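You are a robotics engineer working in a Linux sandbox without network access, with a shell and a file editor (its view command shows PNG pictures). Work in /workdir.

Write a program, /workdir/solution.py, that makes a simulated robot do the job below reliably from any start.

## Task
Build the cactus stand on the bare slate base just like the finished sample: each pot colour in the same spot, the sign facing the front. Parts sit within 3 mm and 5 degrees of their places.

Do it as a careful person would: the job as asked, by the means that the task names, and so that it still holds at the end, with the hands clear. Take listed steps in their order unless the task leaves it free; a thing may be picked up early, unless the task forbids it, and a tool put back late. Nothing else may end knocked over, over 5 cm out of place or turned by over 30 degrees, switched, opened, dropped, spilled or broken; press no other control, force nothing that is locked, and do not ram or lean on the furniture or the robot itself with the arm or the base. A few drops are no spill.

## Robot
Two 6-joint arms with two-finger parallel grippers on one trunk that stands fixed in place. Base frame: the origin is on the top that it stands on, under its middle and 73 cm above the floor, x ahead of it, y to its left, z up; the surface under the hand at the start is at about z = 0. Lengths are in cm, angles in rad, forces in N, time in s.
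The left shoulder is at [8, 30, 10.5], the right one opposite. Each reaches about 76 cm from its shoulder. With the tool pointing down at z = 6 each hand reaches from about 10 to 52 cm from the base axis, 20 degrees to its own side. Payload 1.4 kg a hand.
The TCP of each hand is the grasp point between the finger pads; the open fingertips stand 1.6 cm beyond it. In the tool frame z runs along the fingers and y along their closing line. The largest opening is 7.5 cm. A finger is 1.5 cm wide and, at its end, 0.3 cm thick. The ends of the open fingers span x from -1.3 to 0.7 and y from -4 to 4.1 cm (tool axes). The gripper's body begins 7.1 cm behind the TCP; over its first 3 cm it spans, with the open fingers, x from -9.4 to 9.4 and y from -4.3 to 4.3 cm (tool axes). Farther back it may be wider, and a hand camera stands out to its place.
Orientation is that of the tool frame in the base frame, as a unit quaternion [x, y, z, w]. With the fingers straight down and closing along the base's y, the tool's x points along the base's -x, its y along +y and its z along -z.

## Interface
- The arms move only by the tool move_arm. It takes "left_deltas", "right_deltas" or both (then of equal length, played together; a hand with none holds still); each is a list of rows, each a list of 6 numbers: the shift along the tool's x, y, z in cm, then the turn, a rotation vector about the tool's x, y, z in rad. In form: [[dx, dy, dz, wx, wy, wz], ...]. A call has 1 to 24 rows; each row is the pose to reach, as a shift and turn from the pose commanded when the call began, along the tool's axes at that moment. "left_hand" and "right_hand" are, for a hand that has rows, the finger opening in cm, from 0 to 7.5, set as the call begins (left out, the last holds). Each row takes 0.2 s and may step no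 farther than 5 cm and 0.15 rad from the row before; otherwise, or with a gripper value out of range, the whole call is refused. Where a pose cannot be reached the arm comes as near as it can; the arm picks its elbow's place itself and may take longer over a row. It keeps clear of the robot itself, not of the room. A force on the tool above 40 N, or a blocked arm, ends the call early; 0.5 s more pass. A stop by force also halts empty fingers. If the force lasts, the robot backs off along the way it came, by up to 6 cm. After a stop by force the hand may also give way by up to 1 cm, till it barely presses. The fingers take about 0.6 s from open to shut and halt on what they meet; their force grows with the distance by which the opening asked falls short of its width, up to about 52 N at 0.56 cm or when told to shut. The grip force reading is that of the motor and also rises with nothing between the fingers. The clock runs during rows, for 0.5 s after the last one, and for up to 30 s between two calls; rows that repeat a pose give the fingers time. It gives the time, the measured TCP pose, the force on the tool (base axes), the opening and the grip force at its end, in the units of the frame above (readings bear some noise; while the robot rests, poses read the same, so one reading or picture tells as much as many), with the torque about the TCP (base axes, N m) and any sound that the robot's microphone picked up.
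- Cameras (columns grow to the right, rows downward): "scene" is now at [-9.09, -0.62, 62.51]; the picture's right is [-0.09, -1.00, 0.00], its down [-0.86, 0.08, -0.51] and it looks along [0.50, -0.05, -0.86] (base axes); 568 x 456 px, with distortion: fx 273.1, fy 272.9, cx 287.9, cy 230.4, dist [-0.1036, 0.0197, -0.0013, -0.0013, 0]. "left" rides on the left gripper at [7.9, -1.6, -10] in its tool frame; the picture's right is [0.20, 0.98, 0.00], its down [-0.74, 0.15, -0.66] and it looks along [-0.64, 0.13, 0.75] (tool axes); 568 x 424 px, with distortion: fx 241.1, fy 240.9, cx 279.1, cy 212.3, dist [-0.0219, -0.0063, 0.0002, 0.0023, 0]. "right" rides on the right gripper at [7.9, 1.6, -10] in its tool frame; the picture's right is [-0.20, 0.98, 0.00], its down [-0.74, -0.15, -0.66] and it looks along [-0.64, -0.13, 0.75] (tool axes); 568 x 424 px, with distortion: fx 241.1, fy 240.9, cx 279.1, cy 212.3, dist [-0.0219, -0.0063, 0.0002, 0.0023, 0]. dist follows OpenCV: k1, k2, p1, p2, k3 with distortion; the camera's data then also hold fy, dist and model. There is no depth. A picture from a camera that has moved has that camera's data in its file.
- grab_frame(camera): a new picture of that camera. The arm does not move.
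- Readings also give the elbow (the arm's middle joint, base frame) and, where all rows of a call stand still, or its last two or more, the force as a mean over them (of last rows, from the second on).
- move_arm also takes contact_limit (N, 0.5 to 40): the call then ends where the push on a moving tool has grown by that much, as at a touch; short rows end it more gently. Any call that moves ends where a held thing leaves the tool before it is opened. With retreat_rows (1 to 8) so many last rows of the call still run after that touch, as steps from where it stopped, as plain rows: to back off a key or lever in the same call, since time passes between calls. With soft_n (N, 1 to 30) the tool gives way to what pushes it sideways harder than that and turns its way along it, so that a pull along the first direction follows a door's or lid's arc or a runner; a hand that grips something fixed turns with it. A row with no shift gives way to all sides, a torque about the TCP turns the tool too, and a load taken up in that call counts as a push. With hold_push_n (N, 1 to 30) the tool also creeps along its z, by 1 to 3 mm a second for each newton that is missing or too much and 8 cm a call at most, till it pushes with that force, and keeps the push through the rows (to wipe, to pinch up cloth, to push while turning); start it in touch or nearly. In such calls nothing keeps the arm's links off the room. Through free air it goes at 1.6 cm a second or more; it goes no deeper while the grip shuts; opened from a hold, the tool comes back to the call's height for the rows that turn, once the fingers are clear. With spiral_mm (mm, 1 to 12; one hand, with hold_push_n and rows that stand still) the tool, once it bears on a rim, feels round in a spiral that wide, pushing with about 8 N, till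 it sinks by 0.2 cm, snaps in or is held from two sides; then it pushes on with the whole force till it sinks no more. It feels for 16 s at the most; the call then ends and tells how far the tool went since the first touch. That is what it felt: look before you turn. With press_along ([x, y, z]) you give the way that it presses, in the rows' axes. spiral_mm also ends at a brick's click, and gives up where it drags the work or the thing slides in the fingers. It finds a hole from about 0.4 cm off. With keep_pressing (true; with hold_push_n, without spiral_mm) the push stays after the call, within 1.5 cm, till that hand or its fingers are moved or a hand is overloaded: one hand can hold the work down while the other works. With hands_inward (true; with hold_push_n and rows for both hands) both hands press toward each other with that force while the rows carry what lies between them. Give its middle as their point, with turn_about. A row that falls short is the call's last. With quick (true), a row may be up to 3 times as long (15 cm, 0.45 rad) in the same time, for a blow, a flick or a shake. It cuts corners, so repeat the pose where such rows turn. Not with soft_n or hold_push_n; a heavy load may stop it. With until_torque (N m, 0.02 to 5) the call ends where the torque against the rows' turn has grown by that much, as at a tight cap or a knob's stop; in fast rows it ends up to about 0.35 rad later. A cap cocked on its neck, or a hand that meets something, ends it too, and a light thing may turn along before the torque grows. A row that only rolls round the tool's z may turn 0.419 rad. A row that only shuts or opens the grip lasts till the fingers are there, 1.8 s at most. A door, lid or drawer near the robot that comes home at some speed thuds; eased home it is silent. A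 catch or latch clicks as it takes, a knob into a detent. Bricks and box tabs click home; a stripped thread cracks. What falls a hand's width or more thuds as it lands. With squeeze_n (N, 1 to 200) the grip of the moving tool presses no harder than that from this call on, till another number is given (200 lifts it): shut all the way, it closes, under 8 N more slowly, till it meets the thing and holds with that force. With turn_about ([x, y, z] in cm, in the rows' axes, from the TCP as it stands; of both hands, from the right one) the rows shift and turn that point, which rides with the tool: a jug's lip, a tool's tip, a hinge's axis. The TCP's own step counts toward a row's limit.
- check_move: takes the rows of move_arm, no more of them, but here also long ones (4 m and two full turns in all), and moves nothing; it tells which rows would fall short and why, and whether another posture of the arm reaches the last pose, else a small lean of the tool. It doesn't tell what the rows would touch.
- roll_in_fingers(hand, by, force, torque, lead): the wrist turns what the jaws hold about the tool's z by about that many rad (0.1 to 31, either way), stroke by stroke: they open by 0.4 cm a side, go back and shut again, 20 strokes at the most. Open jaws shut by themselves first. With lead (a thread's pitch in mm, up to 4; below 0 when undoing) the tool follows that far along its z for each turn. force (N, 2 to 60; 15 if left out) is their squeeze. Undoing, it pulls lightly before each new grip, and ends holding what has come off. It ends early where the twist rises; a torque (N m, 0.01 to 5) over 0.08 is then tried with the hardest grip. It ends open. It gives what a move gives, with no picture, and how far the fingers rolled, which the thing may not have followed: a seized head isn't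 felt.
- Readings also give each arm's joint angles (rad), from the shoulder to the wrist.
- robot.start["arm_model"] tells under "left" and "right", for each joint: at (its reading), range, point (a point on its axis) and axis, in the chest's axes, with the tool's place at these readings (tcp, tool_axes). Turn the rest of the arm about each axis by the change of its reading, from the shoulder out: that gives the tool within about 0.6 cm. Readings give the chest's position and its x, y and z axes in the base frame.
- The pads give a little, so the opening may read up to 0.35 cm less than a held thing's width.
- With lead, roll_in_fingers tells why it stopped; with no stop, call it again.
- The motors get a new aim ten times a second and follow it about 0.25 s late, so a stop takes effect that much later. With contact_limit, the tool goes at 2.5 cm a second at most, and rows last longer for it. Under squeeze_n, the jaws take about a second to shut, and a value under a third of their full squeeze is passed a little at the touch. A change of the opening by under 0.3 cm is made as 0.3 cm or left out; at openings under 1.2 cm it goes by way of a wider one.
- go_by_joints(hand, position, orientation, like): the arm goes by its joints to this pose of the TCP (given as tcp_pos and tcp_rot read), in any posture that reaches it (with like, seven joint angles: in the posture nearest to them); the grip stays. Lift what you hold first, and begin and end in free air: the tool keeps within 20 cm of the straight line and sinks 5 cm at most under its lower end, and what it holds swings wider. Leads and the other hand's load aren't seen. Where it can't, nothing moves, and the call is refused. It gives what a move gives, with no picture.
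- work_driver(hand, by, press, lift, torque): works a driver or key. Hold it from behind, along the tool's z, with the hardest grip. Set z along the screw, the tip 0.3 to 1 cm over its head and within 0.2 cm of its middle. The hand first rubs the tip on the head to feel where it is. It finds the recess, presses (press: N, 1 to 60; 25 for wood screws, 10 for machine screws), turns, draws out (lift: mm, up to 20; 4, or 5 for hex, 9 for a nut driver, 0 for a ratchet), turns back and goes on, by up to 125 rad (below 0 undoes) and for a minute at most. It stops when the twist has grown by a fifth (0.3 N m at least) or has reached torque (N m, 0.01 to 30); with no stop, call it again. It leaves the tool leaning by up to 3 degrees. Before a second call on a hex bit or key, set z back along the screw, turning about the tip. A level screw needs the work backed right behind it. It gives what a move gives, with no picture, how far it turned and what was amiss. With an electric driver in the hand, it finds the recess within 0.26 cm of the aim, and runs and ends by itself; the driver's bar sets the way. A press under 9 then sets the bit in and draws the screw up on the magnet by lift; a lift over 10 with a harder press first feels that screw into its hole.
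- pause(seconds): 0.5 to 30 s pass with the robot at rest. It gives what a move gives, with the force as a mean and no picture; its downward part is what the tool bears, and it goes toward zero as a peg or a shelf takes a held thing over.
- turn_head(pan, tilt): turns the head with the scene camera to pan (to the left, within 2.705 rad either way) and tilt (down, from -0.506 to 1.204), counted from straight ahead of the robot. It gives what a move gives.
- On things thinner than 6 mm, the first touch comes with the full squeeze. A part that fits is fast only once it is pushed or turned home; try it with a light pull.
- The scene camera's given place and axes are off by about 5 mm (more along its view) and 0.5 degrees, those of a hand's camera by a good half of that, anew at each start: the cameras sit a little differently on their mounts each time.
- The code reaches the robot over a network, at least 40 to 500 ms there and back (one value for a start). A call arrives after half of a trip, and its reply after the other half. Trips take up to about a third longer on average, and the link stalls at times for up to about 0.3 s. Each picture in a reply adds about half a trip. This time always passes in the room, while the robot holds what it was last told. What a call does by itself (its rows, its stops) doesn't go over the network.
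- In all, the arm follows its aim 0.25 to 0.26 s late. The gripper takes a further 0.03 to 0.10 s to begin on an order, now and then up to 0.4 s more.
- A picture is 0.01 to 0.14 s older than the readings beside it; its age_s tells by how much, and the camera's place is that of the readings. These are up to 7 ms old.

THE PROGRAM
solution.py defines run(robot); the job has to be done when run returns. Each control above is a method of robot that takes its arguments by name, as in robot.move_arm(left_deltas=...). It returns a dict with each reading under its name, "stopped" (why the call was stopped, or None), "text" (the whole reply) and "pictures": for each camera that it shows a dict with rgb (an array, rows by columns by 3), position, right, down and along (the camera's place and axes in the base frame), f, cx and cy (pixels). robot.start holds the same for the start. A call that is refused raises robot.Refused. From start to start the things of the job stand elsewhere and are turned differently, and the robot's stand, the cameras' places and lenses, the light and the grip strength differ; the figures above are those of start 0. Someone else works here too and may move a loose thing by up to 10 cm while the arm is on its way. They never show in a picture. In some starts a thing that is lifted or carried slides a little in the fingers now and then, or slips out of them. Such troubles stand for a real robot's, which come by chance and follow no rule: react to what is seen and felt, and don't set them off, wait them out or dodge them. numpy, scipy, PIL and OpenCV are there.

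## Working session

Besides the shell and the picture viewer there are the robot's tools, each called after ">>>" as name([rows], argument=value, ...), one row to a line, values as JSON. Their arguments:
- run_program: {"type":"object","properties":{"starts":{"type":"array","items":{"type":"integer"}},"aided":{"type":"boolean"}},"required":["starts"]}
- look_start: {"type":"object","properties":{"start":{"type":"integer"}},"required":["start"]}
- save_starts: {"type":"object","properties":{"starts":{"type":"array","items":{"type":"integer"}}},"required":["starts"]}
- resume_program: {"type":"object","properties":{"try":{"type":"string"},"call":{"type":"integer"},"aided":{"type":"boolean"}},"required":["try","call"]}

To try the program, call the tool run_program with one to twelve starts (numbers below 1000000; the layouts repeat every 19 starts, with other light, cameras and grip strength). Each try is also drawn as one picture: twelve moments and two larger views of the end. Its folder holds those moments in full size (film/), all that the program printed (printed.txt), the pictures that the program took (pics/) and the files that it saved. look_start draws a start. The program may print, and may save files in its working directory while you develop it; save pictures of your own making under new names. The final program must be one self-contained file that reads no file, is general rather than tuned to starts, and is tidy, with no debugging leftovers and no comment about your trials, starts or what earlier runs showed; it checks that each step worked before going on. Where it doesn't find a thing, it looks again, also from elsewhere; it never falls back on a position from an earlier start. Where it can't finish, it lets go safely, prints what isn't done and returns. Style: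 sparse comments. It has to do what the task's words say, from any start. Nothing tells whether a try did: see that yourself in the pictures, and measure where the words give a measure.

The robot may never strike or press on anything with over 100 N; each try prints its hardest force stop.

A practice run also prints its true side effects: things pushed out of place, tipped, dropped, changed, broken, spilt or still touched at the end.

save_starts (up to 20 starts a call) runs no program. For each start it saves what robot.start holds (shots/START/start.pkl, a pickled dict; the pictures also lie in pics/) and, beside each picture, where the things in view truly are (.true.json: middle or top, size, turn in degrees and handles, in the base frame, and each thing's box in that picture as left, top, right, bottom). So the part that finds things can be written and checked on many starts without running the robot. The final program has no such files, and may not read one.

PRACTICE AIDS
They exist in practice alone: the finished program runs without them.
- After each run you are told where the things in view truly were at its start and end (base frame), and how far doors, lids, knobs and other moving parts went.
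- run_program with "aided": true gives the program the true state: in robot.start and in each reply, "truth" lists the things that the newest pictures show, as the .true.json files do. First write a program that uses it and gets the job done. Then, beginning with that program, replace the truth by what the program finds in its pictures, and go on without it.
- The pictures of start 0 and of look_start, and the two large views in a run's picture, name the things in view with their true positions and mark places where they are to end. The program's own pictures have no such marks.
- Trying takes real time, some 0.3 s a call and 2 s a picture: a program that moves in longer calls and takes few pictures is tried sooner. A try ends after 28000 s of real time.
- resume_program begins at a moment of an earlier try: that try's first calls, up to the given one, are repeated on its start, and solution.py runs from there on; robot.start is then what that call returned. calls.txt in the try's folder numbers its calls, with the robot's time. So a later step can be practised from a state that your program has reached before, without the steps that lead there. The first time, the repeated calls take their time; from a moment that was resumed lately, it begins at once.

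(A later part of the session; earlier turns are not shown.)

```bash
cd /workdir && cat src/h_bench.py src/i_survey.py src/f_calib.py src/g_note.py; cat z_run.py; cat e10.py; cat x_dev.py | head -80
```

```text
# ---------------------------------------------------------------- the bench: what is where, and getting about

class Bench:
    def __init__(self, robot):
        self.robot = robot
        self.arms = self.left, self.right = Arm(robot, "left"), Arm(robot, "right")
        self.things, self.built, self.calibrated = {}, {}, []
        self.furniture = [Body(post_shape(2.3, 70), pose(R=rot(-0.145 * EY))), Body(post_shape(4.5, 5), pose())]
        self.furniture += [Body(post_shape(4.5, 16), flat_pose(*arm.points[0, :2], 0)) for arm in self.arms]

    @property
    def base(self):
        return self.things["base"]

    def loose(self, shape):
        return [b for b in self.things.values() if b.shape is shape and b not in self.built.values()]

    def obstacles(self, *skip):
        return self.furniture + [b for b in self.things.values() if b not in skip]

    def other(self, arm):
        return self.arms[arm is self.left]

    def travel(self, arm, goal, margin=1.5, opening=None, alone=True):
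        """Goes to joint angles around everything known; if alone, the other arm is parked first."""
        if alone:
            self.park(self.other(arm))
        load = arm.load and (arm.load.shape, arm.mount @ arm.load.T)
        bodies = self.obstacles() + [self.other(arm).as_body()]
        corners = route(arm, arm.q, goal, bodies, max(arm.width, opening or 0), load, margin)
        if corners is None:
            raise Blocked(f"no free way for the {arm.name} hand")
        arm.follow(resample(arm, corners, *((2.5, 0.09) if load else (3.5, 0.11))), opening)

    def vantages(self, arm, subjects, spans):
        """Joint angles at which the camera, with open fingers, tells where the subjects are, the best first."""
        partner = self.other(arm).as_body()
        fingers = Body(gripper_shape(arm.side, 7.5), inv(arm.mount), rides=True)
        scene = list(dict.fromkeys([fingers, partner, *subjects, *self.things.values()]))
        centre = np.mean([apply(b.T, b.shape.centre) for b in subjects], 0)
        away, view, found = centre - arm.points[0], copy.copy(arm.lens), []
        for turn, lean, span in itertools.product(range(-100, 101, 20), (15, 30, 45), spans):
            axes = tool_axes(np.arctan2(away[1], away[0]) + turn * DEG, lean * DEG)
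            q, off = arm.solve(looking_at(arm, centre, axes, span, 16 * DEG), margin=0.08)
            if off > 3 or clearance(arm, q, self.obstacles(), 7.5, floor=3) < 2.5 or \
                    distance(arm_points(arm, q, 7.5, None), [partner, Body(partner.shape, shifted(partner.T, -2.5 * EZ))]) < 3.5:
                continue
            view.T, cost = arm.tool_at(q) @ arm.mount, 0.002 * np.abs(q - arm.q).max()
            for b in subjects:
                e = outline(view, b, scene, 0.5)
                J, weight = edge_slopes(view, b, e)[0], np.minimum(e["size"] / 3, 1.5) / (1 + 4 * (e["kind"] == CREASE))
                known = spread(1, 10) if b.info is None else b.info
                left = np.diag(np.linalg.inv(J.T @ (J * weight[:, None]) + known))
                cost += np.sqrt(left[:3].sum() + 16 * left[3:].sum() * (b.shape is not POT))
                if b.info is not None:
                    cost += 0.15 * (1 - len(J) / max(len(outline(view, b, [b])["P"]), 1))
            found.append((cost, q))
        return [q for _, q in sorted(found, key=lambda f: f[0])]

    def turn_to(self, arm, subjects, spans, tried):
        """Takes the camera to a view of the subjects that isn't among those tried; false if there is none."""
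        fresh = (q for q in self.vantages(arm, subjects, spans)
                 if all(a is not arm or np.abs(q - old).max() > 0.25 for a, old in tried))
        for q in itertools.islice(fresh, 4):
            tried.append((arm, q))
            with contextlib.suppress(Blocked):
                self.travel(arm, q, 2.5, 7.5, alone=False)
                return True
        return False

    def look_over(self, subjects, spans, tried):
        """Parks one arm and turns the other, the nearer if it can, to the subjects; gives that arm."""
        for arm in sorted(self.calibrated, key=lambda arm: np.linalg.norm(subjects[0].T[:3, 3] - arm.points[0])):
            self.park(self.other(arm))
            if self.turn_to(arm, subjects, spans, tried):
                return arm
        return None

    @staticmethod
    def rest(arm):
        return np.array([-0.8, 0.05, 1.35, 1.45, 1.57, 0.0])

    def park(self, arm):
        if np.abs(arm.q - self.rest(arm)).max() > 0.2:
            self.travel(arm, self.rest(arm), 2.0, alone=False)

    def clear_view(self):
        for arm in self.arms:
            back = arm.solve(pose(arm.points[0] * [1, 1, 0] + [22, 0, 15], tool_axes(0, 5 * DEG)), arm.q)[0]
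            arm.follow(resample(arm, [arm.q, back, self.rest(arm)], 3.5, 0.11))

    def calibrate(self, arm):
        """Learns an arm's errors from pictures of the bare base; true if enough of them showed it."""
        base, arm.errors = self.base, USUAL.copy()
        cal, centre = Calibration(arm, base.T), apply(base.T, BASE_TOP * EZ)
        away = centre - arm.points[0]
        heading, candidates = np.arctan2(away[1], away[0]), []
        for turn, lean, bend, span in itertools.product((0, -45, 45, -95, 95), (-10, 10, 30), (5, 25, 40), (19, 25)):
            axes = rot(EZ * heading) @ rot(-EY * bend * DEG) @ tool_axes(turn * DEG, lean * DEG)
            goal = looking_at(arm, centre, axes, span)
            if goal[2, 3] > 7:
                q, off = arm.solve(goal, margin=0.1)
                if off < 0.1 and clearance(arm, q, self.obstacles(), 7.5, floor=2.5) > 3:
                    candidates.append(q)
        plan, views = cal.choose(candidates, 8), []
        while plan:
            q = plan.pop(int(np.argmin([np.abs(q - arm.q).max() for q in plan])))
            self.travel(arm, q, 3.0, 7.5)
            view = arm.picture()
            if not views:
                seat_camera(arm, [view])
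                view.T = arm.tool @ arm.mount
            views.append(view)
            info = np.linalg.inv(cal.doubt(arm.q) * 1.5 + np.linalg.inv(spread(0.1, 0.3)))
            others = [arm.fingers()] + [b for b in self.things.values() if b is not base]
            score = search(view, [base], others, info, True, 0.85, 12, 24 if len(cal.shots) > 2 else 48)
            if score > 0.7:
                cal.add(inv(base.T) @ view.T, view.cov)
            note("calibrate", arm, view, [base], score=score, )  #DEBUG
            if len(views) - len(cal.shots) > 3:
                break
        return len(cal.shots) > 4


# ---------------------------------------------------------------- finding the parts and reading the sample

POT_PLACES = [("pot", level, side) for level in (2, 1, 0) for side in (1, -1)]
PLACES = [("panel", 1), ("panel", -1), ("board", 0), ("board", 1), ("board", 2)] + POT_PLACES + [("sign",)]


def describe(place):
    what, *at = place
    level = [("low", "middle", "top")[at[0]]] if what in ("board", "pot") else []
    side = ["left" if at[-1] > 0 else "right"] if what in ("panel", "pot") else []
    return " ".join(level + side + [what])


def pocket(stand, place):
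    _, level, side = place
    return nudge(stand, [SLOT_X + STEP_X[level], side * POCKET_Y, BASE_TOP + STEP_Z[level] + BOARD_TOP - POCKET, 0, 0, 0])


def apart(A, B):
    return np.linalg.norm(A[:2, 3] - B[:2, 3])


class Survey(Bench):
    def __init__(self, robot):
        super().__init__(robot)
        self.count, self.wanted, self.empty = 0, {}, []

    def add(self, name, shape, T):
        if shape in (PANEL, BOARD, POT):
            self.count += 1
            name = f"{name} {self.count}"
        body = self.things[name] = Body(shape, T, name=name)
        return body

    def due(self, what):
        return [place for place in PLACES if place[0] == what and place not in self.built]

    def overviews(self):
        """Pictures of the table from more and more places."""
        for arm in self.arms:
            self.park(arm)
        for pan, tilt in ((-0.15, 0.95), (-0.45, 0.85), (0.2, 1.05)):
            self.robot.turn_head(pan=pan, tilt=tilt)
            yield View(self.robot.grab_frame(camera="scene")["pictures"]["scene"]), []
        for arm, turn in itertools.product(self.calibrated, (0, 40, 75)):
            axes = tool_axes(arm.side * turn * DEG, 30 * DEG)
            self.travel(arm, arm.solve(pose(arm.points[0] * [1, 1, 0] + 22 * rot(EZ * arm.side * turn * DEG)[:, 0] + 27 * EZ, axes))[0], 2.5, 7.5)
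            yield arm.picture(), [arm.fingers()]

    @staticmethod
    def covered(view, point, bodies):
        return not view.inside(view.project(point), 8) or hidden(view, apply(inv(view.T), [point]), bodies)[0]

    def chart_fixtures(self, chart):
        if "rack" not in self.things:
            for _, T in chart.find(rack_pattern(), 40, 0.58)[:1]:
                self.add("rack", RACK, T)
                self.furniture.append(Body(POSTER, nudge(T, [7.7, 13.8, 0, 0, 0.48, 0])))
                for y in (RACK_Y, -RACK_Y):
                    self.add("panel", PANEL, nudge(T, [0, y, RACK_TOP, 0, 0, 0]))
        if "holder" not in self.things:
            for _, T in chart.find(holder_pattern(), 40, 0.62)[:1]:
                self.add("holder", HOLDER, T)
                self.add("sign", SIGN, shifted(T, HOLDER_FLOOR * EZ))

    def chart_base(self, chart):
        panels, levels = ([place[1] for place in self.built if place[0] == what] for what in ("panel", "board"))
        for score, T in chart.find(stand_pattern(panels, levels), 60, 0.45 if self.built else 0.68):
            if "base" not in self.things:
                self.add("base", BASE, T)
            elif apart(T, self.base.T) > 13 or "sample" in self.things and apart(T, self.things["sample"].T) < 6:
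                continue
            elif apart(T, self.base.T) > 1.5 or abs(yaw_of(inv(T) @ self.base.T)) > 6 * DEG:
                shift = T @ inv(self.base.T)
                for b in [self.base, *self.built.values()]:
                    b.T = shift @ b.T
            else:
                return
            if not self.built:
                search(chart.view, [self.base], (), spread([0.3, 0.3, 0.01], [0.01, 0.01, 2]), False, 0.6, 0)
            return

    def chart_loose(self, view, hiders, name, shape, found, count):
        """Takes the best finds as the loose parts of a kind; what was known of one that hasn't moved is kept."""
        hiders = hiders + [arm.as_body() for arm in self.arms if not hiders]
        old = self.loose(shape)
        screens = hiders + [b for b in self.things.values() if b not in old]
        kept = [b for b in old if b.tint is not None or
                not b.missed and (b.T[2, 3] > 2 or self.covered(view, b.T[:3, 3] + EZ, screens))]
        for b in old:
            if b not in kept:
                del self.things[b.name]
        for _, T in sorted(found, key=lambda f: 0.3 * sum(s is shape and apart(f[1], E) < 1.5 for s, E in self.empty) - f[0]):
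            top = T[:3, 3] + (POT_TOP if shape is POT else BOARD_TOP) * EZ
            if len(kept) < count and not self.covered(view, top, hiders + list(self.things.values())) \
                    and distance(np.r_[T[:3, 3], 0.8][None], self.obstacles()) > 0 \
                    and sum(s is shape and apart(T, E) < 1.5 for s, E in self.empty) < 2:
                same = [b for b in old if b not in kept and not b.missed and apart(b.T, T) < 1.5 and
                        (shape is POT or abs(np.sin(yaw_of(inv(T) @ b.T))) < 0.15)]
                kept.append(same[0] if same else self.add(name, shape, T))
                self.things[kept[-1].name] = kept[-1]

    def chart_sample(self, chart):
        known = [b for b in self.things.values() if b.shape not in (SAMPLE, POT)]
        for _, T in chart.find(stand_pattern((1, -1), (0, 1, 2)), 60, 0.42):
            if distance(np.c_[apply(T, circle(0, 0, 0.5, 4, 8)), np.ones(8)], known) > 0:
                if "sample" not in self.things or apart(T, self.things["sample"].T) > 2:
                    self.add("sample", SAMPLE, T)
                return

    def survey(self, *needs):
        """Looks over the table until the needed things are there: names, or shapes that places are due for."""
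        for view, hiders in self.overviews():
            chart, boards = Chart(view), len(self.due("board")) - self.holding(BOARD)
            self.chart_fixtures(chart)
            self.chart_base(chart)
            found = chart.find(board_pattern(), 90, 0.42)
            self.chart_loose(view, hiders, "board", BOARD, [f for f in found if f[0] > 0.49], boards)
            self.chart_sample(chart)
            self.chart_loose(view, hiders, "board", BOARD, found, boards)
            pots = len(self.due("pot")) - self.holding(POT)
            self.chart_loose(view, hiders, "pot", POT, chart.find_pots(0.45), pots and pots + 2)
            note("survey", None, view, [b for b in self.things.values()], things=[(b.name, *b.T[:2, 3].round(1).tolist(), round(yaw_of(b.T) / DEG)) for b in self.things.values()])  #DEBUG
            missing = [name for name in needs if name not in self.things]
            missing += ["a board"] * (len(self.loose(BOARD)) < boards) + ["a pot"] * (len(self.loose(POT)) < pots)
            if not missing:
                return
        raise Trouble(f"{' and '.join(missing)} can't be found")

    def base_stayed(self):
        view, seen = next(self.overviews())[0], Body(BASE, self.base.T.copy())
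        score = search(view, [seen], (), spread([0.3, 0.3, 0.01], [0.01, 0.01, 2]), False, 0.6, 0)
        note("stayed", None, view, [seen], score=score, d=gap(self.base.T, seen.T) * [1, 1, 1, 57, 57, 57])  #DEBUG
        return score > 0.45 and np.linalg.norm(gap(self.base.T, seen.T) * [1, 1, 1, 8, 8, 8]) < 0.6

    def holding(self, shape):
        return sum(bool(arm.load) and arm.load.shape is shape for arm in self.arms)

    def face(self, stand, skip=0):
        """Puts a hand's camera before a stand, and gives that arm."""
        found = []
        for arm, turn, lean, span in itertools.product(self.calibrated, (0, 15, -15, 30, -30), (30, 22, 38), (26, 31)):
            axes = tool_axes(yaw_of(stand) + turn * DEG, lean * DEG)
            q, off = arm.solve(looking_at(arm, apply(stand, 7.5 * EZ), axes, span, 22 * DEG), margin=0.08)
            if off < 1 and clearance(arm, q, self.obstacles(), 7.5, floor=4) > 3:
                found.append((abs(turn) / 15 + abs(lean - 30) / 8 + span / 4 + abs(q[0]), arm, q))
        if not found:
            raise Trouble("no hand can look at the stand from the front")
        _, arm, q = sorted(found, key=lambda f: f[0])[min(3 * skip, len(found) - 1)]
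        self.travel(arm, q, 2.5, 7.5)
        return arm

    def read_sample(self):
        """Notes which colour of pot stands in each place."""
        for attempt in range(4):
            sample = self.things["sample"]
            arm = self.face(sample.T, attempt)
            view, before = arm.picture(), sample.T
            score = search(view, [sample], [arm.fingers()], spread([1, 1, 0.3], [0.7, 0.7, 3.5]), False, 0.8, 8, 32)
            pots = [Body(POT, pocket(sample.T, place), name="pot") for place in POT_PLACES]
            tints = np.array([pot_tint(view, pot) for pot in pots])
            note("sample", arm, view, [sample] + pots, score=score, d=gap(before, sample.T), tints=tints)  #DEBUG
            if score > 0.6 and pdist(tints).min() > 0.2:
                self.wanted = dict(zip(POT_PLACES, tints))
                return
            sample.T = before
            self.survey("sample")
        raise Trouble("the sample can't be read")

    def inspect_pots(self):
        """Looks closely at what may be pots, for their colours, until there are enough."""
        tried = []
        for _ in range(12):
            known = [b for b in self.loose(POT) if b.tint is not None]
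            pending = [b for b in self.loose(POT) if b.tint is None]
            if len(known) >= len(self.due("pot")) - self.holding(POT):
                for b in pending:
                    del self.things[b.name]
                return
            if not pending:
                self.survey()
                continue
            group = [b for b in pending[:6 - len(known)] if apart(b.T, pending[0].T) < 11] or pending[:1]
            arm = self.look_over(group, (20, 25), tried)
            if arm:
                self.inspect(arm, pending)
            if pending[0].tint is None:
                self.empty.append((POT, self.things.pop(pending[0].name).T))
        raise Trouble("not all pots can be found")

    def inspect(self, arm, pots):
        view = arm.picture()
        for pot in pots:
            before, others = pot.T, [arm.fingers()] + [b for b in self.things.values() if b is not pot]
            near = np.linalg.norm(pot.in_camera(view)[:3, 3]) < 33
            if near and len(outline(view, pot, others, 0.5)["P"]) > 0.85 * len(POT.points(inv(pot.in_camera(view))[:3, 3])[0]):
                score = search(view, [pot], others, spread([0.6, 0.6, 0.25], [0.1, 0.1, 0.01]), False, 0.85, 4, 20)
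                note("inspect " + pot.name, arm, view, [pot], score=score, d=gap(before, pot.T)[:3], tint=pot_tint(view, pot), planted=planted(view, pot))  #DEBUG
                if score > 0.5 and all(apart(pot.T, b.T) > 1.8 for b in self.loose(POT) if b.tint is not None):
                    pot.tint, pot.missed = pot_tint(view, pot), 0
                else:
                    pot.T = before

    def pot_for(self, place):
        """The loose pot that matches the sample's pot in that place."""
        self.inspect_pots()
        places, pots = self.due("pot"), self.loose(POT)
        rows, columns = linear_sum_assignment(cdist([self.wanted[p] for p in places], [b.tint for b in pots]) ** 2)
        return pots[columns[list(rows).index(places.index(place))]]


# ---------------------------------------------------------------- calibration

def looking_at(arm, target, axes, span, below=20 * DEG):
    """Tool pose whose camera has the target at that span, below the fingers."""
    ray = axes @ arm.mount[:3, :3] @ np.array([0, -np.sin(below), np.cos(below)])
    return pose(target - span * ray - axes @ arm.mount[:3, 3], axes)


def seat_camera(arm, views):
    """Finds where the camera sits, from how it shows the fingers."""
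    found = []
    for view in views:
        fingers = arm.fingers()
        if search(view, [fingers], (), spread(0.3, 0.05), False, 0.7, 2, 14) > 0.5:
            found.append(fingers.T[:3, 3])
    if found:
        arm.mount = inv(pose(np.median(found, 0), arm.mount[:3, :3].T))


class Calibration:
    """Fits an arm's errors to where its camera was seen to be over the base."""
    NOISE = np.diag(np.r_[[0.04] * 3, [0.12 * DEG] * 3] ** 2)

    def __init__(self, arm, base):
        self.arm, self.base, self.shots, self.H = arm, base.copy(), [], np.diag(1 / UNUSUAL ** 2)

    def slopes(self, q):
        T, *near = [inv(self.base) @ self.arm.tool_at(q, self.arm.errors + d) @ self.arm.mount
                    for d in np.eye(25, 24, -1) * 1e-5]
        return T, np.array([gap(T, N) for N in near]).T / 1e-5

    def doubt(self, q):
        J = self.slopes(q)[1]
        return J @ np.linalg.solve(self.H, J.T) + self.NOISE

    def choose(self, candidates, count):
        slopes, H, chosen = [self.slopes(q)[1] for q in candidates], self.H.copy(), []
        W = np.linalg.inv(self.NOISE)
        for _ in range(min(count, len(candidates))):
            gain = [-np.inf if k in chosen else np.linalg.slogdet(H + J.T @ W @ J)[1] for k, J in enumerate(slopes)]
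            chosen.append(int(np.argmax(gain)))
            H += slopes[chosen[-1]].T @ W @ slopes[chosen[-1]]
        return [candidates[k] for k in chosen]

    def add(self, camera, cov):
        self.shots.append((self.arm.q, camera, np.linalg.inv(cov + self.NOISE)))
        for again in (0, 1, 1):
            self.H, pull = np.diag(1 / UNUSUAL ** 2), (USUAL - self.arm.errors) / UNUSUAL ** 2
            for q, seen, W in self.shots:
                T, J = self.slopes(q)
                e = gap(T, seen)
                W = W / (1 + again * (e @ W @ e) / 64)
                self.H, pull = self.H + J.T @ W @ J, pull + J.T @ W @ e
            self.arm.errors = self.arm.errors + np.linalg.solve(self.H, pull)


#DEBUG>
import pickle, time
np.set_printoptions(precision=2, suppress=True, linewidth=200)
LOG = []; STEPS = []; OUT = open('log.txt', 'w')
def note(tag, arm=None, view=None, bodies=(), **kw):
    rec = dict(tag=tag, kw=kw, arm=arm and arm.name)
    if arm is not None:
        rec.update(q=arm.q.copy(), aim=arm.aim.copy(), tool=arm.tool, mount=arm.mount.copy(), width=arm.width, play=arm.play.copy(), errors=arm.errors.copy(), force=arm.force, torque=arm.torque, motor=arm.motor.copy())
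    if view is not None:
        rec.update(rgb=view.rgb.astype(np.uint8), cam=(view.f, view.c, view.dist, view.told, view.T.copy()),
                   bodies=[(b.name, b.T.copy(), b.rides, b.seen, b.shown) for b in bodies], load=arm and arm.load and (arm.load.name, arm.load.T.copy()))
    LOG.append(rec)
    def f(v):
        try: return np.array2string(np.asarray(v, float).round(2), separator=',').replace(' ', '')
        except Exception: return str(v)
    print(len(LOG) - 1, tag, arm.name[0] if arm else '', *[f'{k}={f(v)}' for k, v in kw.items()], file=OUT, flush=True)
def dump():
    pickle.dump(LOG, open('log.pkl', 'wb')); pickle.dump(STEPS, open('steps.pkl', 'wb'))
#<DEBUG


def run(robot):
    job = Job(robot)
    try:
        job.prepare()
        job.build()
    except (Trouble, robot.Refused) as trouble:
        print(f"Giving up: {trouble}")
    job.finish()


def run(robot):
    B, ex = restore(robot) if STATE else (Job(Counted(robot)), {})
    try:
        try:
            if not STATE: B.prepare()
            if 'P' in ex: ex['P'].run()
            B.build()
        except (Trouble, robot.Refused) as e:
            print('Giving up:', e)
        B.finish()
    finally:
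        dump(); timing()


WALL = {}; T0 = time.time()
class Counted:
    def __init__(self, robot, n=0): self._r, self.n = robot, n
    def __getattr__(self, k):
        v = getattr(self._r, k)
        if k in ('start', 'Refused') or not callable(v): return v
        def call(**kw):
            self.n += 1
            t = time.time(); out = v(**kw); w = WALL.setdefault(k, [0, 0]); w[0] += 1; w[1] += time.time() - t
            self.last = out
            return out
        return call

NAMED = ('BASE', 'PANEL', 'BOARD', 'SIGN', 'POT', 'SAMPLE', 'RACK', 'HOLDER', 'POSTER')
def snapshot(job, tag, **extra):
    class P(pickle.Pickler):
        def persistent_id(self, o):
            if o is job.robot: return 'robot'
            for k in NAMED:
                if k in globals() and o is globals()[k]: return k
            if isinstance(o, type) and globals().get(o.__name__) is o: return o.__name__
    with open('snap_%03d_%s.pkl' % (job.robot.n, tag), 'wb') as f: P(f).dump((job.robot.n, job, extra))
    note('snapshot %d %s' % (job.robot.n, tag))

def restore(robot):
    import base64, io, zlib
    R = Counted(robot)
    class U(pickle.Unpickler):
        def persistent_load(self, k): return R if k == 'robot' else globals()[k]
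    R.n, job, extra = U(io.BytesIO(zlib.decompress(base64.b64decode(STATE)))).load()
    return job, extra

def timing(): print('wall %d cpu %d' % (time.time() - T0, time.process_time()), {k: (n, round(t)) for k, (n, t) in WALL.items()})
```

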